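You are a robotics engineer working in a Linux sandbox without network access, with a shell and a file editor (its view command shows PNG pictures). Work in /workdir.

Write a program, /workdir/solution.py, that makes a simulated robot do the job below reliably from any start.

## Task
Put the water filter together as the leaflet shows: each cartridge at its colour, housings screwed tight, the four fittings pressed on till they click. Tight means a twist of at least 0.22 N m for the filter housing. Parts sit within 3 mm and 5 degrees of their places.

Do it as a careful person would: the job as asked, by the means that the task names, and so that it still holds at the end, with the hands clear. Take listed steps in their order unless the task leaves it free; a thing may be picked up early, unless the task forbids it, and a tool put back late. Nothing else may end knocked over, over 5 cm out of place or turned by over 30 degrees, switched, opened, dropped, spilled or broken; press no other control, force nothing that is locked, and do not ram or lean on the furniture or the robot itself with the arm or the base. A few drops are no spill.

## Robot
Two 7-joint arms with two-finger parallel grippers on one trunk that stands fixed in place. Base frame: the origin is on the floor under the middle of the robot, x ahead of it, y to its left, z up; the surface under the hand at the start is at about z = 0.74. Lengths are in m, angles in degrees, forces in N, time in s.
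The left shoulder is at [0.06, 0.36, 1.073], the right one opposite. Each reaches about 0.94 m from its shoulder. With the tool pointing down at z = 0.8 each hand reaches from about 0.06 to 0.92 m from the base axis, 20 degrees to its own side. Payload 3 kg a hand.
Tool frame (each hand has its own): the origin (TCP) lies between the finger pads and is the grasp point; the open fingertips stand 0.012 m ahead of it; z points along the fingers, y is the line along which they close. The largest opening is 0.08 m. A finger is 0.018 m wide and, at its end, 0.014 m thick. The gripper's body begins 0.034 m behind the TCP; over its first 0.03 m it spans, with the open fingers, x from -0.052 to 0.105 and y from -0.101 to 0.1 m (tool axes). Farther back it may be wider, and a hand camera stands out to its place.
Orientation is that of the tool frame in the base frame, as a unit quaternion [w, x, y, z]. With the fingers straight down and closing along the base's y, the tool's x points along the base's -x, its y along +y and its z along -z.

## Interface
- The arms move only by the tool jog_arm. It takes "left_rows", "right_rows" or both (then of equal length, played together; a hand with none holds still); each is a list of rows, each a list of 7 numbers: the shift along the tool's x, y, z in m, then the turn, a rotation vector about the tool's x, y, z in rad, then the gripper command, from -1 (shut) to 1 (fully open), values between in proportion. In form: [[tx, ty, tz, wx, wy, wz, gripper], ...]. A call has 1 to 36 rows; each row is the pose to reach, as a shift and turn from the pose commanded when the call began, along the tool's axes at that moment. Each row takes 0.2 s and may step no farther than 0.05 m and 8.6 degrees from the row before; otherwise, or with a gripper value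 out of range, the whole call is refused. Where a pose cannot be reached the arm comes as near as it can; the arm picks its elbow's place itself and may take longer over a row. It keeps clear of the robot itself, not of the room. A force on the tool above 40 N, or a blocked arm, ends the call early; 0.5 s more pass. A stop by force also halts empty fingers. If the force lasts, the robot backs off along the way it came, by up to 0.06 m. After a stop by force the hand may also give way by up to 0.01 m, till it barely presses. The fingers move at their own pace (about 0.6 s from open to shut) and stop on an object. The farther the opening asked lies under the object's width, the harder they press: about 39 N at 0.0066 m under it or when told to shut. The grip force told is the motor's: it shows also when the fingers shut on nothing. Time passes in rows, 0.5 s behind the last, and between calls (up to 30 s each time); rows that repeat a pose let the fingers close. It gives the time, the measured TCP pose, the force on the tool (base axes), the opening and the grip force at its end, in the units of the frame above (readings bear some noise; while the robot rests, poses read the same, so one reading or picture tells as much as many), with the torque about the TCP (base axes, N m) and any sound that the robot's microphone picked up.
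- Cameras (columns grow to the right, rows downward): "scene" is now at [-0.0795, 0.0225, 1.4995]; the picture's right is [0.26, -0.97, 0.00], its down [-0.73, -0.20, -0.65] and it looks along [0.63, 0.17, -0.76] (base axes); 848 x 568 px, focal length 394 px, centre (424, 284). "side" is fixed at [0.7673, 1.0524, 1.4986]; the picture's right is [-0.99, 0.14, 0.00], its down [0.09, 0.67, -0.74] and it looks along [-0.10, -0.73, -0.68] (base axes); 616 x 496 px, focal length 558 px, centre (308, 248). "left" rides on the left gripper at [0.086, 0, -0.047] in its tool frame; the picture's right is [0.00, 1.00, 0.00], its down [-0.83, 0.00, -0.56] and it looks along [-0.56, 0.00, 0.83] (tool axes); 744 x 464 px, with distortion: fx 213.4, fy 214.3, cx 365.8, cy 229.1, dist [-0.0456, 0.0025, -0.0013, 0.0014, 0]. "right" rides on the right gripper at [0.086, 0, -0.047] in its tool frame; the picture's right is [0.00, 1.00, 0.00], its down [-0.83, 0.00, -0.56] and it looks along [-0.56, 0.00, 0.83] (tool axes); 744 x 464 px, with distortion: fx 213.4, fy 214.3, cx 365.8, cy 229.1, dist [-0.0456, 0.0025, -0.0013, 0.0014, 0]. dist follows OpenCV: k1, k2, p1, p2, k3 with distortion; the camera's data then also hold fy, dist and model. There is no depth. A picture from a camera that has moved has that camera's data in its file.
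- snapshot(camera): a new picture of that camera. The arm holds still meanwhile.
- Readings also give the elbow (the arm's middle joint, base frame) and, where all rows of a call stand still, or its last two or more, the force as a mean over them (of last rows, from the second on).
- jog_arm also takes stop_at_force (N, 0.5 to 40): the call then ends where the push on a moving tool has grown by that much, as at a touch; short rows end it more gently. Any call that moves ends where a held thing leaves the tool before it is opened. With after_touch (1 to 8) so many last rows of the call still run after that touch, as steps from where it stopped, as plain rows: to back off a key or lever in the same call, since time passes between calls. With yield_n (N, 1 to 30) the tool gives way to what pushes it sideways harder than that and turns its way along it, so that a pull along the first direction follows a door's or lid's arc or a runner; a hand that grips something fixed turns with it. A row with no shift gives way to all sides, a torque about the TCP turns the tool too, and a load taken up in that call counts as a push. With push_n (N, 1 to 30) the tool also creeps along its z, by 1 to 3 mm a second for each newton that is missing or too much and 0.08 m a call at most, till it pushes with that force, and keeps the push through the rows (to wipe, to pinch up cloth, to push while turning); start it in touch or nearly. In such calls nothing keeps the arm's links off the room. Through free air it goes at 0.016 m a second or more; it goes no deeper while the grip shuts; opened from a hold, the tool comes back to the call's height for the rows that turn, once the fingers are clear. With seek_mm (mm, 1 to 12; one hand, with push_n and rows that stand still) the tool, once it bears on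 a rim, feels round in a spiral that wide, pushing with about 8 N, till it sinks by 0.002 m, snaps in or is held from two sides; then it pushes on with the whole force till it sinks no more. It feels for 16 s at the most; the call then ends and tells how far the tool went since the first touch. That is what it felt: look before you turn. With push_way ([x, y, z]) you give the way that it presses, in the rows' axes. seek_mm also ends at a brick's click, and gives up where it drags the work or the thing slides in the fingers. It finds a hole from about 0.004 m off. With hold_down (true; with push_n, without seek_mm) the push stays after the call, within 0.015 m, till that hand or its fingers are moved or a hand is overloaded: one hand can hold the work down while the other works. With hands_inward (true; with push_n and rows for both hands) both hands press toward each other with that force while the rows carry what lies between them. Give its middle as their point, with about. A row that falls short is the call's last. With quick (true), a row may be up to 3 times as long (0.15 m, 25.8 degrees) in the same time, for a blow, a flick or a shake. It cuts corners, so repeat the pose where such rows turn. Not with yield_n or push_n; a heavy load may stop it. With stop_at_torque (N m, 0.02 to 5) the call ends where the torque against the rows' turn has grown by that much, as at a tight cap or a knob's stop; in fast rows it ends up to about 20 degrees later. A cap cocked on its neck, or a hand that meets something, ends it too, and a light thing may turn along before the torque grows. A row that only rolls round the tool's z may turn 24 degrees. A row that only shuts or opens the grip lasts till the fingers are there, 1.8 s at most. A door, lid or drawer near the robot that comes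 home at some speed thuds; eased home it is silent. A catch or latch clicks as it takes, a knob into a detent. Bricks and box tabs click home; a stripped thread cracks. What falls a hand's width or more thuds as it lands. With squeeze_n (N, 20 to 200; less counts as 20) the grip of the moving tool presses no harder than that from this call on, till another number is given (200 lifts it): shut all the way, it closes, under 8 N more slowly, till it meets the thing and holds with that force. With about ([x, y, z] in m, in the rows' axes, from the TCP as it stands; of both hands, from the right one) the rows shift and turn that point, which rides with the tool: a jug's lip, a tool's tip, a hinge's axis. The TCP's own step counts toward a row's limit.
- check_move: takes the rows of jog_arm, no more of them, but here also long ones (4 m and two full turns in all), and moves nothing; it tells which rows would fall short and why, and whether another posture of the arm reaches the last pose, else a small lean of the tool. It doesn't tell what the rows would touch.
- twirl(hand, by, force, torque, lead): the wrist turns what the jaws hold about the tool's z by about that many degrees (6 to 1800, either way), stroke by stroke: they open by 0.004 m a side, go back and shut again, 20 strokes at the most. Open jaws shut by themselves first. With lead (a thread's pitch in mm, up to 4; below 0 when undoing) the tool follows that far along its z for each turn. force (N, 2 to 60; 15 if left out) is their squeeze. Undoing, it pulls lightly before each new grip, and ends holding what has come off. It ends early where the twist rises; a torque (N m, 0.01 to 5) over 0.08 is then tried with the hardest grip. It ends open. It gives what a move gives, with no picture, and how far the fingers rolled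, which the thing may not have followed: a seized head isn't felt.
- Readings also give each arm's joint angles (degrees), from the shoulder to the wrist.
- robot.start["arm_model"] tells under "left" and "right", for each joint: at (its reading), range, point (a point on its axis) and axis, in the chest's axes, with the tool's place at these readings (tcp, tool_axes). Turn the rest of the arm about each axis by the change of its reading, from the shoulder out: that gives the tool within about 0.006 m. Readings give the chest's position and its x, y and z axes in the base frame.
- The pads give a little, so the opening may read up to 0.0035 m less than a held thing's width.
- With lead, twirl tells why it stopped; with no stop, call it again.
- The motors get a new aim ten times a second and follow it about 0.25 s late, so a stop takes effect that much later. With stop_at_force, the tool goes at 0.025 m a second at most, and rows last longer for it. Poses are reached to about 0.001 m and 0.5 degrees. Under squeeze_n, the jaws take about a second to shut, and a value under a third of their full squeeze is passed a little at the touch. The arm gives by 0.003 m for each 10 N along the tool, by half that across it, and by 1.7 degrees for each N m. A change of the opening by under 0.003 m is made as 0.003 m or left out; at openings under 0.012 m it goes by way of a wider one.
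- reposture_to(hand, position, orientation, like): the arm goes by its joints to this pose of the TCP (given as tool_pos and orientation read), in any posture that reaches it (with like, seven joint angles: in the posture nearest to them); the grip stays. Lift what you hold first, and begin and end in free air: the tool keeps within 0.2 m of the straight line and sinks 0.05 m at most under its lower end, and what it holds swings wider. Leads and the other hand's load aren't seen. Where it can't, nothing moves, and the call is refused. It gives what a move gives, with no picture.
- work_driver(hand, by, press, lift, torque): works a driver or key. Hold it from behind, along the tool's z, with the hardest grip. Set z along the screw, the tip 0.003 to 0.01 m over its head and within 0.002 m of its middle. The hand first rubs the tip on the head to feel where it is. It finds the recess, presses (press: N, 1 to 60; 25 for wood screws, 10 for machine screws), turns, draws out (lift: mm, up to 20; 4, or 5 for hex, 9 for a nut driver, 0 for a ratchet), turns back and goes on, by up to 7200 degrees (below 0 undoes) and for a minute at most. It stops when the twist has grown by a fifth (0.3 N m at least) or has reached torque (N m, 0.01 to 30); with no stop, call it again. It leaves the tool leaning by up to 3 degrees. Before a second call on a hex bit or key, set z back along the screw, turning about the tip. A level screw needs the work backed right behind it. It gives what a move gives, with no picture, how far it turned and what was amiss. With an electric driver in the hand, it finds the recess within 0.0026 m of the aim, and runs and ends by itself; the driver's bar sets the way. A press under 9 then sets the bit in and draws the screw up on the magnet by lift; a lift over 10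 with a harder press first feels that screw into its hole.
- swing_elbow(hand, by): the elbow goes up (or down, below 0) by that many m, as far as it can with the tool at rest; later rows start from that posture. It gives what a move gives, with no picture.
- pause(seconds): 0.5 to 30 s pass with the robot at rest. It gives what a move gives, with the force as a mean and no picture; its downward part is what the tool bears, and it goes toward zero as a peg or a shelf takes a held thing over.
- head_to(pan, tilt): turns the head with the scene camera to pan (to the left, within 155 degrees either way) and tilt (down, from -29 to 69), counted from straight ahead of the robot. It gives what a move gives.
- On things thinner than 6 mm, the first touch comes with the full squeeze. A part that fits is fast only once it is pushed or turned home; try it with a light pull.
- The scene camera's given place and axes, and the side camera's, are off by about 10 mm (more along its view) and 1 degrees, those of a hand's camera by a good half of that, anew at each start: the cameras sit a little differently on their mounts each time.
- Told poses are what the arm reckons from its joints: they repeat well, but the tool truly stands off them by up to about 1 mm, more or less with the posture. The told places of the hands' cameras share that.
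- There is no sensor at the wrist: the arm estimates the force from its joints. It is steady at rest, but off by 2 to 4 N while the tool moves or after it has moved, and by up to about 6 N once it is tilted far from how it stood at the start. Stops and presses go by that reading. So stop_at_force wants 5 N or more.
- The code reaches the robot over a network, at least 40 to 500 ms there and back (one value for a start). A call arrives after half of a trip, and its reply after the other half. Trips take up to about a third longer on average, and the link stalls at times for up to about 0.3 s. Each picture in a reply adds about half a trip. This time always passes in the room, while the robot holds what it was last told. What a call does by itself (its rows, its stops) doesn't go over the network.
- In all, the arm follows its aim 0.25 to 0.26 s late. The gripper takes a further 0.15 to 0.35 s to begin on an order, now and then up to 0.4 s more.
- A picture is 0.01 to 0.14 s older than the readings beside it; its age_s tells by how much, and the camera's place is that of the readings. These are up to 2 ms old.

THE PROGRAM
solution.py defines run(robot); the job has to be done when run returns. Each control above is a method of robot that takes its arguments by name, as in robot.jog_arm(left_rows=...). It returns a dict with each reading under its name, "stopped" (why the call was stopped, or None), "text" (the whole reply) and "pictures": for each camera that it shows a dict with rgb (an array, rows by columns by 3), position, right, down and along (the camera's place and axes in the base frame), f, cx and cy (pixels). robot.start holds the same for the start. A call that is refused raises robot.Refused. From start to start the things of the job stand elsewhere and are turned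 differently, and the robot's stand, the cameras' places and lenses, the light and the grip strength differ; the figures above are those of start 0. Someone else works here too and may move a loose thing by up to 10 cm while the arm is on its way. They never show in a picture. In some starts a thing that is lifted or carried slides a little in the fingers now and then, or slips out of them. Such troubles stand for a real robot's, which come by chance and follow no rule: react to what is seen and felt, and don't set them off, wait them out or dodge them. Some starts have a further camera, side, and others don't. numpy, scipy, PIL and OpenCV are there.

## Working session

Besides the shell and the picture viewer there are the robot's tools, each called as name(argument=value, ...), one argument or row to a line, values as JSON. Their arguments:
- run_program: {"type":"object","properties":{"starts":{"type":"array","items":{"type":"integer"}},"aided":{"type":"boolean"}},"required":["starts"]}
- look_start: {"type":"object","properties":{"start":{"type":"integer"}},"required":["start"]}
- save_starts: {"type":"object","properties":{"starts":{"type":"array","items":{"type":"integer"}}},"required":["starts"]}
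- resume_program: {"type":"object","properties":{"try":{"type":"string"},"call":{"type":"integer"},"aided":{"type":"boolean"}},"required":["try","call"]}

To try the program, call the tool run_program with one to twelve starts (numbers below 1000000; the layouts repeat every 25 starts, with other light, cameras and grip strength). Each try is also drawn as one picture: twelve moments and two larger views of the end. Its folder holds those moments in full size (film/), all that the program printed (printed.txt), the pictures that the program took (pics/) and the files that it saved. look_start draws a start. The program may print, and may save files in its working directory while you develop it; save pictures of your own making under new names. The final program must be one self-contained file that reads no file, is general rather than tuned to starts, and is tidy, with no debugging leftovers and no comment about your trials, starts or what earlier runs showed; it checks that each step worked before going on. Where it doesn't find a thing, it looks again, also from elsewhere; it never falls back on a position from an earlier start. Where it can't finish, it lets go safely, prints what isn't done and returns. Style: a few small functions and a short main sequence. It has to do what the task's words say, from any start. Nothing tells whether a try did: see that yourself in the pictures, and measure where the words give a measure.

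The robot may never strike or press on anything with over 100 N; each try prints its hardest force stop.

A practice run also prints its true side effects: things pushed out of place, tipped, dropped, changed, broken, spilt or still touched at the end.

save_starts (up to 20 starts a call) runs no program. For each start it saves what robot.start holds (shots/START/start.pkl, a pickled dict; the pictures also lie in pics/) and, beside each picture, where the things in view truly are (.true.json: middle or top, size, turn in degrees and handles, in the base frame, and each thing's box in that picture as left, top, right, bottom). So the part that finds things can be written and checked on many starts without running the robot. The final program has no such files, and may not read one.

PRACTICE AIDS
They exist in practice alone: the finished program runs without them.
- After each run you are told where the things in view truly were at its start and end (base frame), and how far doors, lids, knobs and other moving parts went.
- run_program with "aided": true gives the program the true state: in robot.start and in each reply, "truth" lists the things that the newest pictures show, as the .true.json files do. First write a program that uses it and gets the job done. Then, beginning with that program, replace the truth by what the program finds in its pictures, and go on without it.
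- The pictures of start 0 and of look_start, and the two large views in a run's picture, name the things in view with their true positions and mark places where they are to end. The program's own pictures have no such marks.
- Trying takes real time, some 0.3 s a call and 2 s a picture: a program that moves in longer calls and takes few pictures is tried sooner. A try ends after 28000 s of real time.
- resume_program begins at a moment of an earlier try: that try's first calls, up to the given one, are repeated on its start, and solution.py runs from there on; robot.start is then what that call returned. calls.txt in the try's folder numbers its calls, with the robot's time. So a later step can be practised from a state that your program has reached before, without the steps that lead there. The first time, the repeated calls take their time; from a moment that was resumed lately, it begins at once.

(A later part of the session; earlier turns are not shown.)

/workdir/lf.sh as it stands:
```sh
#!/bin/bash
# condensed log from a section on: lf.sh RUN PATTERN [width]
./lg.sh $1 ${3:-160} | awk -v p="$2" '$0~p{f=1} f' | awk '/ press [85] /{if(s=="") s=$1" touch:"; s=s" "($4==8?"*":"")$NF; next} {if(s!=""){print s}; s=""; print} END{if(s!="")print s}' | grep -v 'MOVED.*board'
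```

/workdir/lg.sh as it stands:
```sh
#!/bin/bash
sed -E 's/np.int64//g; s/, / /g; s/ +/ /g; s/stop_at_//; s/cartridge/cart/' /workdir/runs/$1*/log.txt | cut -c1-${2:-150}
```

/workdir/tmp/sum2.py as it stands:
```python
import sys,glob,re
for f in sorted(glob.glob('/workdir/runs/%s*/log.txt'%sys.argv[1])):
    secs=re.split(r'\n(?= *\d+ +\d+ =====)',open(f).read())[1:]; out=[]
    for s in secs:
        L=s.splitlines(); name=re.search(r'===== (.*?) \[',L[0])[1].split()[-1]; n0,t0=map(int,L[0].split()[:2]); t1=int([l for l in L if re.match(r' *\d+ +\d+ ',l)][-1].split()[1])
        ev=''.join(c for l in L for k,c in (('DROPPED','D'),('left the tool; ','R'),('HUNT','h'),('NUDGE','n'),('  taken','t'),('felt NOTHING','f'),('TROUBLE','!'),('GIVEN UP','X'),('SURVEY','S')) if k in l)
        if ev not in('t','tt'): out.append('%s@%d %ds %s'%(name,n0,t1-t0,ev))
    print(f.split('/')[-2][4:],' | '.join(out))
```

run_program(
  starts=[90,93,100,101,102,103,104,105,106,107,108,109],
  aided=false,
)

```text
start 90: the program ran to its end; ended at 1339 s after 697 calls; force stops 4, the hardest at 50 N; side effects: none; picture: runs/052_start90/film.png
truly, at the start (base frame, m): filter base middle [0.683, 0.261, 0.765], turned -136.0 degrees; housing seal middle [0.626, 0.396, 0.758], turned -126.0 degrees; sediment cartridge middle [0.79, 0.485, 0.785], turned -164.0 degrees; housing seal middle [0.578, 0.332, 0.758], turned -126.0 degrees; carbon cartridge middle [0.917, 0.519, 0.785], turned -108.0 degrees; housing seal middle [0.531, 0.267, 0.758], turned -126.0 degrees; mineral cartridge middle [0.845, 0.558, 0.785], turned -124.0 degrees; filter housing middle [0.507, 0.057, 0.794], turned -137.0 degrees; filter housing middle [0.424, 0.231, 0.794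], turned -154.0 degrees; filter housing middle [0.363, 0.068, 0.794], turned -163.0 degrees; spout middle [0.789, 0.635, 0.801], turned -140.0 degrees; tap knob middle [0.675, 0.514, 0.758], turned -140.0 degrees; inlet elbow middle [0.752, 0.586, 0.766], turned -140.0 degrees; drain stopper middle [0.713, 0.546, 0.762], turned -140.0 degrees; feeder leaflet middle [0.651, -0.015, 0.873], turned 45.0 degrees; seal board middle [0.579, 0.332, 0.749], turned -126.0 degrees
truly, at the end (base frame, m): filter base middle [0.66, 0.266, 0.765], turned -136.0 degrees; housing seal middle [0.664, 0.269, 0.776], turned -133.0 degrees; sediment cartridge middle [0.728, 0.329, 0.819], turned 145.0 degrees; housing seal middle [0.6, 0.208, 0.776], turned -114.0 degrees; carbon cartridge middle [0.664, 0.268, 0.819], turned 92.0 degrees; housing seal middle [0.728, 0.329, 0.776], turned -162.0 degrees; mineral cartridge middle [0.6, 0.208, 0.819], turned -163.0 degrees; filter housing middle [0.663, 0.269, 0.832], turned 101.0 degrees; filter housing middle [0.599, 0.208, 0.832], turned 19.0 degrees; filter housing middle [0.727, 0.33, 0.833], turned 36.0 degrees; spout middle [0.549, 0.153, 0.828], turned -136.0 degrees; tap knob middle [0.529, 0.174, 0.784], turned 142.0 degrees; inlet elbow middle [0.789, 0.366, 0.792], turned -138.0 degrees; drain stopper middle [0.761, 0.395, 0.788], turned 119.0 degrees; seal board middle [0.579, 0.332, 0.749], turned -127.0 degrees; fittings board middle [0.736, 0.566, 0.751], turned -140.0 degrees
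black cartridge: stopped in row 11 (left hand): the held thing left the tool; the commanded pose is now the measured one
black cartridge: stopped in row 3 (left hand): the held thing left the tool; the commanded pose is now the measured one
fitted 13

start 93: the program ran to its end; ended at 970 s after 555 calls; force stops 4, the hardest at 49 N; side effects: none; picture: runs/052_start93/film.png
truly, at the start (base frame, m): filter base middle [0.658, 0.267, 0.765], turned -139.0 degrees; housing seal middle [0.635, 0.415, 0.758], turned -133.0 degrees; sediment cartridge middle [0.805, 0.457, 0.785], turned -154.0 degrees; housing seal middle [0.582, 0.356, 0.758], turned -133.0 degrees; carbon cartridge middle [0.893, 0.573, 0.785], turned -143.0 degrees; housing seal middle [0.528, 0.297, 0.758], turned -133.0 degrees; mineral cartridge middle [0.935, 0.48, 0.785], turned -136.0 degrees; filter housing middle [0.498, 0.079, 0.794], turned -134.0 degrees; filter housing middle [0.393, 0.151, 0.794], turned -102.0 degrees; filter housing middle [0.398, -0.001, 0.794], turned -139.0 degrees; spout middle [0.808, 0.675, 0.801], turned -124.0 degrees; tap knob middle [0.732, 0.527, 0.758], turned -124.0 degrees; inlet elbow middle [0.786, 0.617, 0.766], turned -124.0 degrees; drain stopper middle [0.76, 0.568, 0.762], turned -124.0 degrees; feeder leaflet middle [0.651, -0.015, 0.873], turned 45.0 degrees; seal board middle [0.582, 0.356, 0.749], turned -132.0 degrees
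truly, at the end (base frame, m): filter base middle [0.63, 0.275, 0.765], turned -141.0 degrees; housing seal middle [0.634, 0.277, 0.776], turned -142.0 degrees; sediment cartridge middle [0.702, 0.333, 0.819], turned -165.0 degrees; housing seal middle [0.702, 0.333, 0.776], turned -121.0 degrees; carbon cartridge middle [0.633, 0.277, 0.819], turned -175.0 degrees; housing seal middle [0.566, 0.221, 0.776], turned -120.0 degrees; mineral cartridge middle [0.565, 0.222, 0.819], turned 112.0 degrees; filter housing middle [0.701, 0.333, 0.832], turned 63.0 degrees; filter housing middle [0.565, 0.221, 0.832], turned 89.0 degrees; filter housing middle [0.633, 0.277, 0.832], turned -6.0 degrees; spout middle [0.511, 0.171, 0.828], turned -140.0 degrees; tap knob middle [0.492, 0.193, 0.784], turned 156.0 degrees; inlet elbow middle [0.765, 0.365, 0.792], turned -141.0 degrees; drain stopper middle [0.74, 0.396, 0.788], turned 116.0 degrees; seal board middle [0.579, 0.358, 0.749], turned -134.0 degrees; fittings board middle [0.776, 0.594, 0.751], turned -124.0 degrees
fitted 13

start 100: the program ran to its end; ended at 1034 s after 668 calls; force stops 3, the hardest at 49 N; side effects: none; picture: runs/052_start100/film.png
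truly, at the start (base frame, m): filter base middle [0.675, 0.276, 0.765], turned -139.0 degrees; housing seal middle [0.612, 0.443, 0.758], turned -133.0 degrees; sediment cartridge middle [0.839, 0.479, 0.785], turned -147.0 degrees; housing seal middle [0.558, 0.384, 0.758], turned -133.0 degrees; carbon cartridge middle [0.915, 0.525, 0.785], turned -112.0 degrees; housing seal middle [0.503, 0.326, 0.758], turned -133.0 degrees; mineral cartridge middle [0.89, 0.431, 0.785], turned -127.0 degrees; filter housing middle [0.52, 0.078, 0.794], turned -131.0 degrees; filter housing middle [0.423, 0.189, 0.794], turned -155.0 degrees; filter housing middle [0.355, 0.102, 0.794], turned -108.0 degrees; spout middle [0.856, 0.651, 0.801], turned -144.0 degrees; tap knob middle [0.734, 0.538, 0.758], turned -144.0 degrees; inlet elbow middle [0.816, 0.605, 0.766], turned -144.0 degrees; drain stopper middle [0.775, 0.568, 0.762], turned -144.0 degrees; feeder leaflet middle [0.651, -0.015, 0.873], turned 45.0 degrees; seal board middle [0.558, 0.384, 0.749], turned -133.0 degrees
truly, at the end (base frame, m): filter base middle [0.646, 0.283, 0.765], turned -141.0 degrees; housing seal middle [0.65, 0.285, 0.776], turned -153.0 degrees; sediment cartridge middle [0.718, 0.341, 0.82], turned -178.0 degrees; housing seal middle [0.718, 0.341, 0.776], turned -113.0 degrees; carbon cartridge middle [0.65, 0.286, 0.819], turned 126.0 degrees; housing seal middle [0.582, 0.23, 0.776], turned -122.0 degrees; mineral cartridge middle [0.582, 0.23, 0.819], turned 162.0 degrees; filter housing middle [0.649, 0.286, 0.832], turned 4.0 degrees; filter housing middle [0.581, 0.23, 0.832], turned 37.0 degrees; filter housing middle [0.717, 0.341, 0.832], turned 103.0 degrees; spout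 middle [0.527, 0.179, 0.828], turned -141.0 degrees; tap knob middle [0.509, 0.202, 0.784], turned 138.0 degrees; inlet elbow middle [0.782, 0.373, 0.792], turned -142.0 degrees; drain stopper middle [0.756, 0.404, 0.788], turned 117.0 degrees; seal board middle [0.558, 0.384, 0.749], turned -133.0 degrees; fittings board middle [0.799, 0.586, 0.751], turned -144.0 degrees
fitted 13

start 101: the program ran to its end; ended at 1074 s after 559 calls; force stops 4, the hardest at 50 N; side effects: none; picture: runs/052_start101/film.png
truly, at the start (base frame, m): filter base middle [0.658, 0.28, 0.765], turned -131.0 degrees; housing seal middle [0.626, 0.423, 0.758], turned -134.0 degrees; sediment cartridge middle [0.807, 0.481, 0.785], turned -161.0 degrees; housing seal middle [0.571, 0.365, 0.758], turned -134.0 degrees; carbon cartridge middle [0.918, 0.574, 0.785], turned -106.0 degrees; housing seal middle [0.515, 0.307, 0.758], turned -134.0 degrees; mineral cartridge middle [0.902, 0.47, 0.785], turned -106.0 degrees; filter housing middle [0.511, 0.077, 0.794], turned -149.0 degrees; filter housing middle [0.408, 0.236, 0.794], turned -133.0 degrees; filter housing middle [0.342, 0.107, 0.794], turned -103.0 degrees; spout middle [0.821, 0.646, 0.801], turned -133.0 degrees; tap knob middle [0.723, 0.512, 0.758], turned -133.0 degrees; inlet elbow middle [0.79, 0.593, 0.766], turned -133.0 degrees; drain stopper middle [0.757, 0.549, 0.762], turned -133.0 degrees; feeder leaflet middle [0.651, -0.015, 0.873], turned 45.0 degrees; seal board middle [0.571, 0.365, 0.749], turned -134.0 degrees
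truly, at the end (base frame, m): filter base middle [0.631, 0.284, 0.765], turned -131.0 degrees; housing seal middle [0.634, 0.287, 0.776], turned -143.0 degrees; sediment cartridge middle [0.692, 0.354, 0.819], turned -172.0 degrees; housing seal middle [0.692, 0.353, 0.776], turned -125.0 degrees; carbon cartridge middle [0.634, 0.288, 0.819], turned 153.0 degrees; housing seal middle [0.576, 0.221, 0.776], turned 178.0 degrees; mineral cartridge middle [0.577, 0.221, 0.819], turned -177.0 degrees; filter housing middle [0.633, 0.287, 0.833], turned 0.0 degrees; filter housing middle [0.576, 0.221, 0.832], turned 42.0 degrees; filter housing middle [0.691, 0.354, 0.832], turned 115.0 degrees; spout middle [0.531, 0.162, 0.828], turned -131.0 degrees; tap knob middle [0.509, 0.181, 0.784], turned 167.0 degrees; inlet elbow middle [0.75, 0.396, 0.792], turned -132.0 degrees; drain stopper middle [0.719, 0.422, 0.788], turned 127.0 degrees; seal board middle [0.572, 0.366, 0.749], turned -134.0 degrees; fittings board middle [0.777, 0.571, 0.751], turned -133.0 degrees
fitted 13

start 102: the program ran to its end; ended at 1168 s after 598 calls; force stops 5, the hardest at 54 N; side effects: wf board a tipped; wf board a on the floor; picture: runs/052_start102/film.png
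truly, at the start (base frame, m): filter base middle [0.672, 0.274, 0.765], turned -139.0 degrees; housing seal middle [0.614, 0.439, 0.758], turned -132.0 degrees; sediment cartridge middle [0.828, 0.501, 0.785], turned -135.0 degrees; housing seal middle [0.561, 0.379, 0.758], turned -132.0 degrees; carbon cartridge middle [0.908, 0.624, 0.785], turned -124.0 degrees; housing seal middle [0.509, 0.319, 0.758], turned -132.0 degrees; mineral cartridge middle [0.93, 0.473, 0.785], turned -141.0 degrees; filter housing middle [0.521, 0.065, 0.794], turned -145.0 degrees; filter housing middle [0.436, 0.178, 0.794], turned -140.0 degrees; filter housing middle [0.354, 0.132, 0.794], turned -107.0 degrees; spout middle [0.811, 0.614, 0.801], turned -134.0 degrees; tap knob middle [0.709, 0.483, 0.758], turned -134.0 degrees; inlet elbow middle [0.779, 0.562, 0.766], turned -134.0 degrees; drain stopper middle [0.744, 0.519, 0.762], turned -134.0 degrees; feeder leaflet middle [0.651, -0.015, 0.873], turned 45.0 degrees; seal board middle [0.562, 0.379, 0.749], turned -131.0 degrees
truly, at the end (base frame, m): filter base middle [0.635, 0.37, 0.765], turned 158.0 degrees; housing seal middle [0.639, 0.368, 0.776], turned 144.0 degrees; sediment cartridge middle [0.721, 0.335, 0.819], turned 143.0 degrees; housing seal middle [0.721, 0.335, 0.776], turned -177.0 degrees; carbon cartridge middle [0.64, 0.368, 0.819], turned 33.0 degrees; housing seal middle [0.557, 0.4, 0.776], turned 176.0 degrees; mineral cartridge middle [0.558, 0.4, 0.819], turned 87.0 degrees; filter housing middle [0.639, 0.368, 0.832], turned 18.0 degrees; filter housing middle [0.721, 0.336, 0.832], turned 6.0 degrees; filter housing middle [0.557, 0.401, 0.832], turned 3.0 degrees; spout middle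 [0.486, 0.424, 0.828], turned 159.0 degrees; tap knob middle [0.497, 0.451, 0.784], turned -134.0 degrees; inlet elbow middle [0.78, 0.294, 0.792], turned 157.0 degrees; drain stopper middle [0.794, 0.332, 0.788], turned 106.0 degrees; fittings board middle [0.765, 0.54, 0.751], turned -134.0 degrees
housing: stopped in row 5 (left hand): the held thing left the tool; the commanded pose is now the measured one
fitted 13

start 103: the program ran to its end; ended at 935 s after 546 calls; force stops 3, the hardest at 50 N; side effects: none; picture: runs/052_start103/film.png
truly, at the start (base frame, m): filter base middle [0.657, 0.292, 0.765], turned -137.0 degrees; housing seal middle [0.641, 0.465, 0.758], turned -129.0 degrees; sediment cartridge middle [0.825, 0.506, 0.785], turned -142.0 degrees; housing seal middle [0.591, 0.402, 0.758], turned -129.0 degrees; carbon cartridge middle [0.894, 0.563, 0.785], turned -148.0 degrees; housing seal middle [0.542, 0.34, 0.758], turned -129.0 degrees; mineral cartridge middle [0.942, 0.522, 0.785], turned -149.0 degrees; filter housing middle [0.513, 0.091, 0.794], turned -153.0 degrees; filter housing middle [0.424, 0.155, 0.794], turned -162.0 degrees; filter housing middle [0.441, 0.004, 0.794], turned -133.0 degrees; spout middle [0.792, 0.672, 0.801], turned -130.0 degrees; tap knob middle [0.702, 0.533, 0.758], turned -130.0 degrees; inlet elbow middle [0.764, 0.617, 0.766], turned -130.0 degrees; drain stopper middle [0.734, 0.571, 0.762], turned -130.0 degrees; feeder leaflet middle [0.651, -0.015, 0.873], turned 45.0 degrees; seal board middle [0.592, 0.402, 0.749], turned -128.0 degrees
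truly, at the end (base frame, m): filter base middle [0.63, 0.297, 0.765], turned -137.0 degrees; housing seal middle [0.634, 0.3, 0.776], turned -151.0 degrees; sediment cartridge middle [0.698, 0.36, 0.819], turned 178.0 degrees; housing seal middle [0.698, 0.36, 0.776], turned -157.0 degrees; carbon cartridge middle [0.634, 0.3, 0.819], turned 172.0 degrees; housing seal middle [0.57, 0.239, 0.776], turned -118.0 degrees; mineral cartridge middle [0.57, 0.239, 0.819], turned 111.0 degrees; filter housing middle [0.697, 0.36, 0.832], turned 41.0 degrees; filter housing middle [0.569, 0.24, 0.832], turned 21.0 degrees; filter housing middle [0.633, 0.3, 0.832], turned 100.0 degrees; spout middle [0.519, 0.185, 0.828], turned -137.0 degrees; tap knob middle [0.499, 0.206, 0.784], turned -122.0 degrees; inlet elbow middle [0.76, 0.396, 0.792], turned -137.0 degrees; drain stopper middle [0.732, 0.425, 0.788], turned 119.0 degrees; seal board middle [0.593, 0.403, 0.749], turned -128.0 degrees; fittings board middle [0.752, 0.594, 0.751], turned -130.0 degrees
fitted 13

start 104: the program ran to its end; ended at 3166 s after 1443 calls; force stops 2, the hardest at 50 N; side effects: wf spout on the floor; picture: runs/052_start104/film.png
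truly, at the start (base frame, m): filter base middle [0.655, 0.279, 0.765], turned -134.0 degrees; housing seal middle [0.595, 0.393, 0.758], turned -141.0 degrees; sediment cartridge middle [0.856, 0.453, 0.785], turned -137.0 degrees; housing seal middle [0.533, 0.342, 0.758], turned -141.0 degrees; carbon cartridge middle [0.936, 0.608, 0.785], turned -128.0 degrees; housing seal middle [0.472, 0.291, 0.758], turned -141.0 degrees; mineral cartridge middle [0.878, 0.513, 0.785], turned -124.0 degrees; filter housing middle [0.496, 0.091, 0.794], turned -142.0 degrees; filter housing middle [0.427, 0.203, 0.794], turned -110.0 degrees; filter housing middle [0.4, 0.005, 0.794], turned -140.0 degrees; spout middle [0.826, 0.679, 0.801], turned -137.0 degrees; tap knob middle [0.719, 0.552, 0.758], turned -137.0 degrees; inlet elbow middle [0.791, 0.628, 0.766], turned -137.0 degrees; drain stopper middle [0.755, 0.586, 0.762], turned -137.0 degrees; feeder leaflet middle [0.651, -0.015, 0.873], turned 45.0 degrees; seal board middle [0.534, 0.342, 0.749], turned -140.0 degrees
truly, at the end (base frame, m): filter base middle [0.629, 0.281, 0.765], turned -134.0 degrees; housing seal middle [0.633, 0.284, 0.776], turned -151.0 degrees; sediment cartridge middle [0.694, 0.347, 0.819], turned 142.0 degrees; housing seal middle [0.694, 0.347, 0.776], turned -162.0 degrees; carbon cartridge middle [0.632, 0.284, 0.819], turned 119.0 degrees; housing seal middle [0.571, 0.221, 0.776], turned -121.0 degrees; mineral cartridge middle [0.571, 0.221, 0.819], turned 176.0 degrees; filter housing middle [0.694, 0.347, 0.832], turned 57.0 degrees; filter housing middle [0.571, 0.221, 0.833], turned 81.0 degrees; filter housing middle [0.632, 0.284, 0.832], turned -3.0 degrees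; spout middle [-0.027, 1.217, 0.008], turned -86.0 degrees; tap knob middle [0.502, 0.185, 0.784], turned 143.0 degrees; inlet elbow middle [0.754, 0.386, 0.792], turned -135.0 degrees; drain stopper middle [0.725, 0.414, 0.788], turned 123.0 degrees; seal board middle [0.535, 0.343, 0.749], turned -140.0 degrees; fittings board middle [0.777, 0.607, 0.751], turned -137.0 degrees
spout: stopped in row 19 (left hand): the held thing left the tool; the commanded pose is now the measured one
spout: the grip missed
spout: it is not in sight
spout: it is not in sight
spout the spout could not be fitted
Stopped: the spout could not be fitted. Not done: spout
fitted 12

start 105: the program ran to its end; ended at 1079 s after 541 calls; force stops 3, the hardest at 51 N; side effects: none; picture: runs/052_start105/film.png
truly, at the start (base frame, m): filter base middle [0.664, 0.286, 0.765], turned -139.0 degrees; housing seal middle [0.638, 0.451, 0.758], turned -132.0 degrees; sediment cartridge middle [0.776, 0.502, 0.785], turned -131.0 degrees; housing seal middle [0.585, 0.391, 0.758], turned -132.0 degrees; carbon cartridge middle [0.827, 0.557, 0.785], turned -149.0 degrees; housing seal middle [0.533, 0.33, 0.758], turned -132.0 degrees; mineral cartridge middle [0.911, 0.506, 0.785], turned -134.0 degrees; filter housing middle [0.51, 0.055, 0.794], turned -138.0 degrees; filter housing middle [0.45, 0.139, 0.794], turned -105.0 degrees; filter housing middle [0.369, 0.063, 0.794], turned -128.0 degrees; spout middle [0.793, 0.672, 0.801], turned -131.0 degrees; tap knob middle [0.699, 0.536, 0.758], turned -131.0 degrees; inlet elbow middle [0.764, 0.618, 0.766], turned -131.0 degrees; drain stopper middle [0.732, 0.573, 0.762], turned -131.0 degrees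; feeder leaflet middle [0.651, -0.015, 0.873], turned 45.0 degrees; seal board middle [0.586, 0.391, 0.749], turned -131.0 degrees
truly, at the end (base frame, m): filter base middle [0.638, 0.289, 0.765], turned -140.0 degrees; housing seal middle [0.641, 0.291, 0.776], turned -152.0 degrees; sediment cartridge middle [0.709, 0.348, 0.819], turned 167.0 degrees; housing seal middle [0.709, 0.348, 0.776], turned -162.0 degrees; carbon cartridge middle [0.641, 0.291, 0.819], turned -130.0 degrees; housing seal middle [0.574, 0.235, 0.776], turned -119.0 degrees; mineral cartridge middle [0.574, 0.235, 0.819], turned 115.0 degrees; filter housing middle [0.641, 0.292, 0.832], turned -6.0 degrees; filter housing middle [0.573, 0.235, 0.832], turned 102.0 degrees; filter housing middle [0.708, 0.348, 0.832], turned 64.0 degrees; spout middle [0.519, 0.184, 0.828], turned -140.0 degrees; tap knob middle [0.501, 0.206, 0.784], turned 145.0 degrees; inlet elbow middle [0.773, 0.38, 0.792], turned -142.0 degrees; drain stopper middle [0.747, 0.411, 0.788], turned 119.0 degrees; seal board middle [0.587, 0.39, 0.749], turned -132.0 degrees; fittings board middle [0.751, 0.595, 0.751], turned -131.0 degrees
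fitted 13

start 106: the program ran to its end; ended at 2134 s after 1076 calls; force stops 4, the hardest at 48 N; side effects: none; picture: runs/052_start106/film.png
truly, at the start (base frame, m): filter base middle [0.696, 0.277, 0.765], turned -133.0 degrees; housing seal middle [0.59, 0.348, 0.758], turned -149.0 degrees; sediment cartridge middle [0.854, 0.451, 0.785], turned -139.0 degrees; housing seal middle [0.522, 0.306, 0.758], turned -149.0 degrees; carbon cartridge middle [0.919, 0.466, 0.785], turned -142.0 degrees; housing seal middle [0.454, 0.264, 0.758], turned -149.0 degrees; mineral cartridge middle [0.866, 0.541, 0.785], turned -127.0 degrees; filter housing middle [0.519, 0.075, 0.794], turned -131.0 degrees; filter housing middle [0.452, 0.119, 0.794], turned -129.0 degrees; filter housing middle [0.368, 0.182, 0.794], turned -120.0 degrees; spout middle [0.818, 0.676, 0.801], turned -125.0 degrees; tap knob middle [0.74, 0.529, 0.758], turned -125.0 degrees; inlet elbow middle [0.795, 0.619, 0.766], turned -125.0 degrees; drain stopper middle [0.768, 0.57, 0.762], turned -125.0 degrees; feeder leaflet middle [0.651, -0.015, 0.873], turned 45.0 degrees; seal board middle [0.522, 0.306, 0.749], turned -148.0 degrees
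truly, at the end (base frame, m): filter base middle [0.663, 0.285, 0.765], turned -137.0 degrees; housing seal middle [0.667, 0.288, 0.776], turned -158.0 degrees; sediment cartridge middle [0.732, 0.348, 0.819], turned 137.0 degrees; housing seal middle [0.602, 0.228, 0.776], turned -178.0 degrees; carbon cartridge middle [0.667, 0.288, 0.819], turned -136.0 degrees; housing seal middle [0.731, 0.348, 0.776], turned -131.0 degrees; mineral cartridge middle [0.602, 0.228, 0.819], turned -171.0 degrees; filter housing middle [0.666, 0.288, 0.833], turned 18.0 degrees; filter housing middle [0.731, 0.348, 0.832], turned 66.0 degrees; filter housing middle [0.601, 0.228, 0.832], turned 71.0 degrees; spout middle [0.513, 0.096, 0.748], turned -165.0 degrees; tap knob middle [0.531, 0.196, 0.784], turned 153.0 degrees; inlet elbow middle [0.793, 0.383, 0.792], turned -138.0 degrees; drain stopper middle [0.766, 0.413, 0.788], turned 116.0 degrees; seal board middle [0.523, 0.303, 0.749], turned -148.0 degrees; fittings board middle [0.78, 0.594, 0.751], turned -126.0 degrees
elbow: stopped in row 2 (left hand): the held thing left the tool; the commanded pose is now the measured one
spout: it has not clicked home
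spout: the grip missed
spout: the grip missed
spout: the grip missed
spout: the grip missed
spout: the grip missed
spout: stopped in row 14 (left hand): the arm was blocked; the commanded pose is now the measured one
spout: the fingers met something
spout: the grip missed
spout the spout could not be fitted
Stopped: the spout could not be fitted. Not done: spout
fitted 12

start 107: the program ran to its end; ended at 1091 s after 647 calls; force stops 5, the hardest at 57 N; side effects: none; picture: runs/052_start107/film.png
truly, at the start (base frame, m): filter base middle [0.682, 0.284, 0.765], turned -142.0 degrees; housing seal middle [0.628, 0.427, 0.758], turned -135.0 degrees; sediment cartridge middle [0.806, 0.49, 0.785], turned -133.0 degrees; housing seal middle [0.572, 0.37, 0.758], turned -135.0 degrees; carbon cartridge middle [0.866, 0.558, 0.785], turned -156.0 degrees; housing seal middle [0.516, 0.313, 0.758], turned -135.0 degrees; mineral cartridge middle [0.893, 0.48, 0.785], turned -128.0 degrees; filter housing middle [0.536, 0.086, 0.794], turned -127.0 degrees; filter housing middle [0.416, 0.238, 0.794], turned -136.0 degrees; filter housing middle [0.358, 0.12, 0.794], turned -124.0 degrees; spout middle [0.771, 0.639, 0.801], turned -136.0 degrees; tap knob middle [0.665, 0.511, 0.758], turned -136.0 degrees; inlet elbow middle [0.737, 0.588, 0.766], turned -136.0 degrees; drain stopper middle [0.701, 0.546, 0.762], turned -136.0 degrees; feeder leaflet middle [0.651, -0.015, 0.873], turned 45.0 degrees; seal board middle [0.572, 0.37, 0.749], turned -135.0 degrees
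truly, at the end (base frame, m): filter base middle [0.659, 0.291, 0.765], turned -144.0 degrees; housing seal middle [0.663, 0.293, 0.776], turned -146.0 degrees; sediment cartridge middle [0.734, 0.345, 0.819], turned 175.0 degrees; housing seal middle [0.591, 0.242, 0.776], turned -177.0 degrees; carbon cartridge middle [0.663, 0.294, 0.819], turned -169.0 degrees; housing seal middle [0.734, 0.345, 0.776], turned -174.0 degrees; mineral cartridge middle [0.591, 0.242, 0.819], turned -150.0 degrees; filter housing middle [0.662, 0.293, 0.832], turned 3.0 degrees; filter housing middle [0.591, 0.242, 0.832], turned 33.0 degrees; filter housing middle [0.733, 0.345, 0.832], turned 80.0 degrees; spout middle [0.534, 0.195, 0.828], turned -144.0 degrees; tap knob middle [0.517, 0.218, 0.784], turned 127.0 degrees; inlet elbow middle [0.8, 0.372, 0.792], turned -142.0 degrees; drain stopper middle [0.776, 0.405, 0.788], turned 122.0 degrees; seal board middle [0.572, 0.37, 0.749], turned -135.0 degrees; fittings board middle [0.722, 0.567, 0.751], turned -136.0 degrees
fitted 13

start 108: the program ran to its end; ended at 1095 s after 591 calls; force stops 4, the hardest at 49 N; side effects: none; picture: runs/052_start108/film.png
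truly, at the start (base frame, m): filter base middle [0.684, 0.287, 0.765], turned -127.0 degrees; housing seal middle [0.613, 0.435, 0.758], turned -132.0 degrees; sediment cartridge middle [0.839, 0.497, 0.785], turned -147.0 degrees; housing seal middle [0.56, 0.375, 0.758], turned -132.0 degrees; carbon cartridge middle [0.894, 0.454, 0.785], turned -136.0 degrees; housing seal middle [0.507, 0.315, 0.758], turned -132.0 degrees; mineral cartridge middle [0.945, 0.514, 0.785], turned -128.0 degrees; filter housing middle [0.511, 0.078, 0.794], turned -148.0 degrees; filter housing middle [0.434, 0.235, 0.794], turned -146.0 degrees; filter housing middle [0.365, 0.051, 0.794], turned -168.0 degrees; spout middle [0.818, 0.624, 0.801], turned -141.0 degrees; tap knob middle [0.702, 0.506, 0.758], turned -141.0 degrees; inlet elbow middle [0.78, 0.576, 0.766], turned -141.0 degrees; drain stopper middle [0.74, 0.537, 0.762], turned -141.0 degrees; feeder leaflet middle [0.651, -0.015, 0.873], turned 45.0 degrees; feeder flower middle [0.689, -0.216, 0.763], turned 45.0 degrees
truly, at the end (base frame, m): filter base middle [0.661, 0.289, 0.765], turned -129.0 degrees; housing seal middle [0.664, 0.292, 0.776], turned -143.0 degrees; sediment cartridge middle [0.72, 0.36, 0.819], turned -149.0 degrees; housing seal middle [0.72, 0.36, 0.776], turned -104.0 degrees; carbon cartridge middle [0.665, 0.292, 0.819], turned -138.0 degrees; housing seal middle [0.608, 0.224, 0.776], turned -103.0 degrees; mineral cartridge middle [0.608, 0.225, 0.819], turned 140.0 degrees; filter housing middle [0.719, 0.36, 0.832], turned 46.0 degrees; filter housing middle [0.608, 0.224, 0.832], turned 30.0 degrees; filter housing middle [0.664, 0.292, 0.832], turned 20.0 degrees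; spout middle [0.565, 0.164, 0.828], turned -129.0 degrees; tap knob middle [0.542, 0.182, 0.784], turned 159.0 degrees; inlet elbow middle [0.777, 0.404, 0.792], turned -130.0 degrees; drain stopper middle [0.745, 0.429, 0.788], turned 129.0 degrees; seal board middle [0.56, 0.374, 0.749], turned -132.0 degrees; fittings board middle [0.765, 0.555, 0.751], turned -141.0 degrees
fitted 13

start 109: the program ran to its end; ended at 1034 s after 558 calls; force stops 3, the hardest at 50 N; side effects: none; picture: runs/052_start109/film.png
truly, at the start (base frame, m): filter base middle [0.699, 0.277, 0.765], turned -133.0 degrees; housing seal middle [0.666, 0.465, 0.758], turned -136.0 degrees; sediment cartridge middle [0.852, 0.515, 0.785], turned -132.0 degrees; housing seal middle [0.608, 0.409, 0.758], turned -136.0 degrees; carbon cartridge middle [0.93, 0.559, 0.785], turned -117.0 degrees; housing seal middle [0.551, 0.354, 0.758], turned -136.0 degrees; mineral cartridge middle [0.899, 0.465, 0.785], turned -124.0 degrees; filter housing middle [0.521, 0.091, 0.794], turned -146.0 degrees; filter housing middle [0.426, 0.156, 0.794], turned -139.0 degrees; filter housing middle [0.361, 0.048, 0.794], turned -121.0 degrees; spout middle [0.843, 0.66, 0.801], turned -137.0 degrees; tap knob middle [0.734, 0.534, 0.758], turned -137.0 degrees; inlet elbow middle [0.808, 0.609, 0.766], turned -137.0 degrees; drain stopper middle [0.771, 0.568, 0.762], turned -137.0 degrees; feeder leaflet middle [0.651, -0.015, 0.873], turned 45.0 degrees; seal board middle [0.609, 0.409, 0.749], turned -136.0 degrees
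truly, at the end (base frame, m): filter base middle [0.679, 0.277, 0.765], turned -138.0 degrees; housing seal middle [0.683, 0.279, 0.776], turned -161.0 degrees; sediment cartridge middle [0.749, 0.338, 0.819], turned -156.0 degrees; housing seal middle [0.749, 0.338, 0.776], turned -159.0 degrees; carbon cartridge middle [0.683, 0.28, 0.819], turned 138.0 degrees; housing seal middle [0.617, 0.22, 0.776], turned 179.0 degrees; mineral cartridge middle [0.617, 0.22, 0.819], turned 172.0 degrees; filter housing middle [0.748, 0.338, 0.832], turned 49.0 degrees; filter housing middle [0.616, 0.221, 0.832], turned 43.0 degrees; filter housing middle [0.682, 0.279, 0.832], turned 145.0 degrees; spout middle [0.565, 0.168, 0.828], turned -138.0 degrees; tap knob middle [0.545, 0.19, 0.784], turned 144.0 degrees; inlet elbow middle [0.811, 0.372, 0.792], turned -139.0 degrees; drain stopper middle [0.784, 0.402, 0.788], turned 124.0 degrees; seal board middle [0.609, 0.411, 0.749], turned -136.0 degrees; fittings board middle [0.793, 0.588, 0.751], turned -137.0 degrees
fitted 13
```

```bash
cd /workdir; python tmp/sum2.py 052; ./lg.sh 052_start102 170 | awk '/===== housing/{f=1} /===== stopper/{f=0} f' | grep -v "press 5" | head -90
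```

```text
start100 
start101 
start102 seal@85 51s tR | housing@195 174s St | housing@355 200s tR!ht
start103 
start104 knob@512 159s tf | spout@614 2077s tR!hth!h!hhth!X
start105 
start106 elbow@472 174s tfR!ht | spout@597 1127s t!hnh!hnh!h!h!h!htht!hh!hh!X
start107 
start108 
start109 
start90 cartridge@178 246s tR!htR!htht
start93 
 195 362 ===== housing [-0.088 0 0.004 0] [73.0 75.0 33.0]
 195 362 plan [0.0 0.0 0.0 0.0 0.079 0.054 0.0 0.0] pick [-110.0 0.0] False 0s
 198 367 sight housing ok [0.4359 0.1781 0.7400 0 0 0] [0.42] 
 200 369 sight housing NO [0.4359 0.1781 0.7400 0 0 0] [-0.02] 
 200 369 sight housing ok [0.4644 0.1189 0.7400 0 0 0] [0.33] 
 200 369 SURVEY
 207 380 UNTWIST [-92.2 24.5 123.1 146.8 -26.9 50.6 1.9]
 210 390 now [-15.2 -28.0 2.0 139.4 0.8 68.6 -13.9] [0.45 0.45 1.12 -0.229 -0.115]
 213 396 sight housing ok [0.3538 0.1316 0.7400 0 0 0] [0.33 0.4 0.09] 
 213 396 sight stopper ok [0.7432 0.5189 0.7485 0 0 0] [0.5 0.0 0.58] 
 213 396 sight knob ok [0.7082 0.4832 0.7485 0 0 0] [0.82 0.5 0.67] 
 213 396 sight elbow ok [0.7816 0.5586 0.7480 135 0 0] [0.54 0.0 0.74] 
 213 396 plan [0.0 0.0 0.0 0.0 0.079 0.054 0.0 0.0] pick [-60.0 0.0] False 0s
 216 403 sight housing ok [0.3540 0.1318 0.7400 0 0 0] [0.51] 
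 218 406 sight housing ok [0.3539 0.1319 0.7400 0 0 0] [0.56] 
 223 416 taken 0.0551 0.0551 dz 0.5
 227 422 load ok ([0.44] '') 0.0551 
 227 422 base ok [0.6753 0.2779 0.774 40.54] [0.57] 
 231 428 load ok ([0.46] '') 0.0551 
 231 428 base ok [0.6749 0.2778 0.774 40.6036] [0.75] 
 234 440 press 8 left 10.3
 268 510 stroke 116.1 z 0.8689 True -0.02
 272 521 stroke 96.6 z 0.8693 False -0.44
 276 528 stroke 1.1 z 0.8704 False -0.6
 278 531 tight True 910
 282 536 base ok [0.6747 0.2781 0.774 40.1493] [0.66] 
 282 536 ===== housing [0.088 0 0.004 0] [121.0 132.0 43.0]
 282 536 plan [0.0 0.0 0.0 0.0 0.079 0.054 0.0 0.0] pick [-80.0 0.0] False 0s
 285 541 sight housing ok [0.4644 0.1184 0.7400 0 0 0] [0.44] 
 287 543 sight housing ok [0.4643 0.1183 0.7400 0 0 0] [0.48] 
 292 553 taken 0.0544 0.0544 dz 0.1
 296 562 load ok ([0.43] '') 0.0544 
 296 562 base ok [0.6752 0.2781 0.774 39.999] [0.65] 
 300 568 load ok ([0.38] '') 0.0544 
 300 568 base ok [0.675 0.2776 0.774 40.1093] [0.7] 
 303 580 press 8 left 11.0
 337 650 stroke 116.0 z 0.8695 True -0.04
 341 661 stroke 97.1 z 0.8683 False -0.56
 345 671 !! {'push_n': 10 'torque': 0.5} the torque grew by the amount asked; the ['heard: thud'] [0.744 0.335 0.87] [-0.4 -1.2 1.8] 0.0537
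 345 671 stroke 58.8 z 0.8695 False -0.08
 346 672 !! {} ['heard: thud'] [0.744 0.335 0.87] [0.8 -0.8 1.0] 0.0677
 349 677 stroke 3.3 z 0.8699 False -0.16
 351 680 tight True 971
 355 685 base SHIFTED [0.662 0.3682 0.774 338.2853] [0.72] 
 355 685 ===== housing [0.0 0 0.004 0] [14.0 21.0 16.0]
 355 685 plan [0.0 0.0 0.0 0.0 0.079 0.054 0.0 0.0] pick [-50.0 0.0] False 0s
 358 691 sight housing ok [0.5212 0.0651 0.7400 0 0 0] [0.48] 
 360 693 sight housing ok [0.5210 0.0654 0.7400 0 0 0] [0.51] 
 365 703 taken 0.0547 0.0547 dz 0.1
 367 707 !! {} the held thing left the tool; the comman [] [0.551 0.149 0.862] [0.1 0.6 0.2] 0.0
 367 707 TROUBLE <run_path>.Trouble: stopped in row 5 (left hand): the held thing left 
 372 714 base ok [0.6618 0.3688 0.774 338.2937] [0.64] 
 372 714 HUNT housing
 385 738 sight housing ok [0.5295 0.0953 0.7387 0 0 0] [0.48 0.43 0.47] 
 385 738 found [0.5295 0.0953 0.7387 0 0 0] 2s
 385 738 plan [0.0 0.0 0.0 0.0 0.079 0.054 0.0 0.0] pick [-50.0 0.0] False 0s
 389 746 sight housing ok [0.5293 0.0956 0.7387 0 0 0] [0.48] 
 391 748 sight housing ok [0.5294 0.0954 0.7387 0 0 0] [0.47] 
 396 758 taken 0.0541 0.0541 dz 0.0
 401 768 load ok ([0.4] '') 0.0541 
 401 768 base ok [0.6624 0.3684 0.774 338.2868] [0.72] 
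 405 774 load ok ([0.45] '') 0.0541 
 405 774 base ok [0.662 0.3684 0.774 338.3432] [0.77] 
 408 786 press 8 left 9.0
 440 851 stroke 116.1 z 0.8692 True 0.04
 444 862 stroke 96.1 z 0.8690 False -0.1
 448 868 stroke 4.9 z 0.8699 False 0.06
 455 881 tight True 913
 459 885 base ok [0.6353 0.368 0.774 338.0731] [0.65] 
```

```bash
cd /workdir && ./lf.sh 052_start106 '===== spout' 170 | head -60; echo; ./lf.sh 052_start104 '===== spout' 170 | grep -v "sight board\|spout False" | head -40
```

```text
 597 1003 ===== spout [-0.162 -0.022 0 90] [32.0 48.0 54.0]
 597 1003 plan [180.0 5.0 0.014 0.0 0.098 0.01 0.0 0.0] pick [-34.0 10.0] False swing 0 0s
 601 1010 sight board ok [0.7825 0.5919 0.7480 55 0 0] [0.88] 
 601 1010 spout True False [0.8320 0.6640 0.7480 146 -3 -4] [0.45] 
 603 1012 sight board ok [0.7827 0.5919 0.7480 56 0 0] [0.89] 
 603 1012 spout True False [0.8322 0.6641 0.7480 146 -3 -4] [0.33] 
 608 1020 taken 0.0101 0.0101 dz 0.2
 613 1030 load SLID ([0.23] '') 0.0101 [0.5119 0.2147 0.7559 133 -10 -9]
 613 1030 base ok [0.6649 0.2887 0.774 43.1727] [0.62] 
 617 1035 load ok ([0.28] '') 0.0101 
 617 1035 base ok [0.664 0.2881 0.774 43.0507] [0.66] 
620 touch: *2.1
 622 1047 press 33 left -9.2
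 624 1051 press 33 left -6.5
 628 1057 load SLID ([0.19] '') 0.0101 [0.4901 0.2369 0.7688 133 4 4]
 628 1057 base ok [0.6652 0.2881 0.774 43.0962] [0.59] 
 631 1060 load ok ([0.22] '') 0.0101 
 631 1060 base ok [0.6644 0.2879 0.774 43.0648] [0.63] 
634 touch: *2.0
 636 1072 press 33 left -11.0
 638 1076 press 33 left -5.7
 642 1081 load SLID ([0.19] '') 0.0103 [0.4999 0.2260 0.7522 133 -2 -1]
 642 1081 base ok [0.6648 0.2886 0.774 43.0984] [0.54] 
 646 1086 load ok ([0.24] '') 0.0103 
 646 1086 base ok [0.6642 0.2882 0.774 43.087] [0.67] 
649 touch: *1.9
 651 1098 press 33 left 2.2
 653 1104 press 33 left 1.9
 657 1109 load SLID ([0.22] '') 0.0101 [0.4970 0.2299 0.7764 133 -1 -2]
 657 1109 base ok [0.6651 0.2885 0.774 43.1844] [0.66] 
 660 1113 load ok ([0.21] '') 0.0101 
 660 1113 base ok [0.6643 0.288 0.774 43.027] [0.74] 
663 touch: *1.8
 663 1119 TROUBLE <run_path>.Trouble: it has not clicked home
 666 1130 SHORT travel back_off [0.81 0.64 0.89 -34.56 -2.35] for [0.82 0.67 0.9 -34.01 -2.09] [-27.0 74.0 24.0 28.0 -26.0 81.0 -50.0] row 16 (row 16: the arm is stretche
 667 1130 SHORT travel back_off [0.81 0.64 0.89 -34.92 -2.46] for [0.82 0.67 0.9 -34.01 -2.09] [-25.0 72.0 17.0 30.0 -19.0 80.0 -51.0] row 1 (row 1: the arm is stretched;
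 668 1131 SHORT feel g [0.81 0.64 0.89 -34.7 -2.21] for [0.82 0.67 0.89 -34.01 -2.09] [-24.0 72.0 12.0 31.0 -14.0 80.0 -52.0] row 1 (row 1: the arm is stretched; short by
 670 1134 SHORT let_go back_off [0.81 0.64 0.92 -34.44 -2.14] for [0.81 0.64 0.95 -34.57 -2.12] [-22.0 70.0 7.0 29.0 -9.0 83.0 -53.0] row 3 (row 3: the arm is stretched; 
 673 1139 base ok [0.6645 0.2889 0.774 43.1201] [0.73] 
 673 1139 HUNT spout
 676 1144 sight board ok [0.7817 0.5921 0.7480 56 0 0] [0.83] 
 676 1144 spout False False [0.8218 0.6345 0.7688 146 -3 -4] [-0.07] 
 676 1144 spout False True [0.8218 0.6345 0.7688 146 -3 -4] [-0.07] 
 687 1176 sight spout ok [0.8174 0.6515 0.7466 200 81 46] [0.46 0.4 0.31] 
 687 1176 found [0.8174 0.6515 0.7466 200 81 46] 19s
 687 1176 NUDGE [0.829 0.601 0.763 -10.0 10.0] [-0.021 -0.036] 9s
 697 1216 base ok [0.6648 0.2889 0.774 43.1878] [0.73] 
 697 1216 HUNT spout
 700 1221 sight board ok [0.7813 0.5922 0.7480 56 0 0] [0.9] 
 700 1221 spout False False [0.8069 0.6333 0.7466 200 81 46] [0.01] 
 700 1221 spout False True [0.8069 0.6333 0.7466 200 81 46] [0.01] 
 711 1256 sight spout ok [0.7856 0.6222 0.7804 239 57 97] [0.39 0.42 0.21] 
 711 1256 found [0.7856 0.6222 0.7804 239 57 97] 22s
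 711 1256 plan [90.0 110.0 -0.0 -0.008 0.025 0.018 0.0 3.0] pick [-30.0 -2.0] [0.4031 0.2052 0.7649 -30 -78 45] swing 0 10s
 715 1274 sight spout ok [0.7868 0.6237 0.7804 236 57 97] [0.2] 
 717 1275 sight spout ok [0.7848 0.6246 0.7804 231 57 97] [0.22] 
 721 1282 TROUBLE <run_path>.Trouble: the grip missed
 727 1290 base ok [0.6651 0.2887 0.774 43.1261] [0.73] 
 727 1290 HUNT spout
 730 1295 sight board ok [0.7812 0.5915 0.7480 55 0 0] [0.84] 

 614 1085 ===== spout [-0.162 -0.022 0 90] [65.0 79.0 50.0]
 614 1085 plan [180.0 5.0 0.014 0.0 0.098 0.01 0.0 0.0] pick [-31.0 10.0] False swing 15 0s
 618 1092 spout True False [0.8393 0.6661 0.7480 134 -4 -3] [0.37] 
 620 1094 spout True False [0.8395 0.6663 0.7480 134 -4 -3] [0.29] 
 625 1103 taken 0.01 0.01 dz -0.1
 627 1109 !! {} the held thing left the tool; the comman [] [0.641 0.415 0.877] [1.7 1.3 0.4] 0.0
 627 1109 TROUBLE <run_path>.Trouble: stopped in row 19 (left hand): the held thing left
 632 1116 base ok [0.6327 0.2843 0.774 45.6701] [0.73] 
 632 1116 HUNT spout
 646 1153 sight spout NO [0.7947 0.3732 0.7668 226 -63 -65] [0.23 0.13 0.17] 
 658 1174 sight spout NO [0.5627 0.2666 0.7448 306 44 -61] [0.2 0.19 0.03] 
 674 1222 sight spout NO [0.9612 0.6895 0.7868 242 -35 -66] [0.14 0.06 0.18] 
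 685 1243 sight spout ok [0.6400 0.4850 0.7497 129 44 -78] [0.49 0.4 0.57] 
 685 1243 found [0.6400 0.4850 0.7497 129 44 -78] 45s
 685 1243 plan [270.0 -90.0 -0.0 -0.008 0.025 0.018 0.0 3.0] pick [29.0 -0.0] [0.4232 0.2341 0.7649 -30 -78 45] swing 0 9s
 688 1257 sight spout ok [0.6398 0.4851 0.7497 133 44 -78] [0.51] 
 690 1259 sight spout ok [0.6400 0.4850 0.7497 131 44 -78] [0.53] 
 695 1267 taken 0.0177 0.0177 dz 0.3
 701 1281 load ok ([0.27] '') 0.0177 
703 touch: *-2.5
 705 1290 HUNT spout
 709 1295 UNTWIST [-122.6 36.5 138.6 156.9 -28.3 55.8 -21.3]
 712 1322 now [-15.4 -28.0 2.2 139.4 0.9 68.5 -13.8] [0.45 0.45 1.12 -0.0 0.0]
 722 1339 sight spout ok [0.4238 0.2321 0.7410 -28 -62 38] [0.47 0.36 0.36] 
 722 1339 found [0.4238 0.2321 0.7410 -28 -62 38] 21s
 722 1339 plan [90.0 40.0 -0.0 -0.008 0.05 0.01 0.0 3.0] pick [60.0 -33.0] [0.5352 0.1531 0.7760 -50 0 0] swing 0 9s
 725 1355 sight spout ok [0.4238 0.2343 0.7410 -26 -62 38] [0.52] 
 727 1356 sight spout ok [0.4233 0.2348 0.7410 -24 -62 38] [0.55] 
 731 1364 TROUBLE <run_path>.Trouble: the grip missed
 737 1374 base ok [0.6325 0.2843 0.774 45.6886] [0.75] 
 737 1374 HUNT spout
 752 1414 sight spout NO [0.6939 0.4132 0.7568 314 52 -54] [0.25 0.18 0.19] 
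 757 1449 SHORT travel views_round [0.31 0.35 0.92 -85.06 -0.25] for [0.16 0.51 0.92 0.28 0.0] [-55.0 -99.0 76.0 174.0 77.0 100.0 -134.0] row 9 (row 9: joint 2 4 at its e
 758 1450 SHORT travel views_round [0.31 0.35 0.92 -84.32 -0.09] for [0.11 0.56 0.92 30.0 0.0] [-55.0 -98.0 76.0 174.0 77.0 100.0 -134.0] row 1 (row 1: joint 2 4 at its e
 760 1452 SHORT travel views_round [0.31 0.36 0.92 -82.46 -0.12] for [0.15 0.51 0.92 65.16 -0.02] [-56.0 -98.0 76.0 174.0 76.0 100.0 -132.0] row 1 (row 1: joint 2 4 at it
 761 1453 SHORT travel views_round [0.31 0.36 0.92 -81.24 -0.04] for [0.15 0.51 0.92 65.59 -0.03] [-56.0 -98.0 76.0 174.0 76.0 100.0 -131.0] row 1 (row 1: joint 2 4 at it
 763 1454 SHORT travel views_round [0.31 0.36 0.92 -80.67 -0.04] for [0.11 0.56 0.92 -50.0 0.0] [-57.0 -99.0 76.0 174.0 76.0 100.0 -131.0] row 1 (row 1: joint 2 4 at its 
 764 1455 SHORT travel views_round [0.31 0.36 0.92 -80.67 -0.09] for [0.11 0.56 0.92 -50.0 0.0] [-58.0 -98.0 76.0 174.0 76.0 101.0 -132.0] row 1 (row 1: joint 2 4 at its 
 765 1455 sight spout NONE
 766 1457 SHORT travel views_round [0.31 0.36 0.92 -79.7 0.07] for [0.15 0.54 0.92 20.0 0.0] [-58.0 -98.0 76.0 174.0 76.0 101.0 -132.0] row 1 (row 1: joint 2 4 at its end
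```

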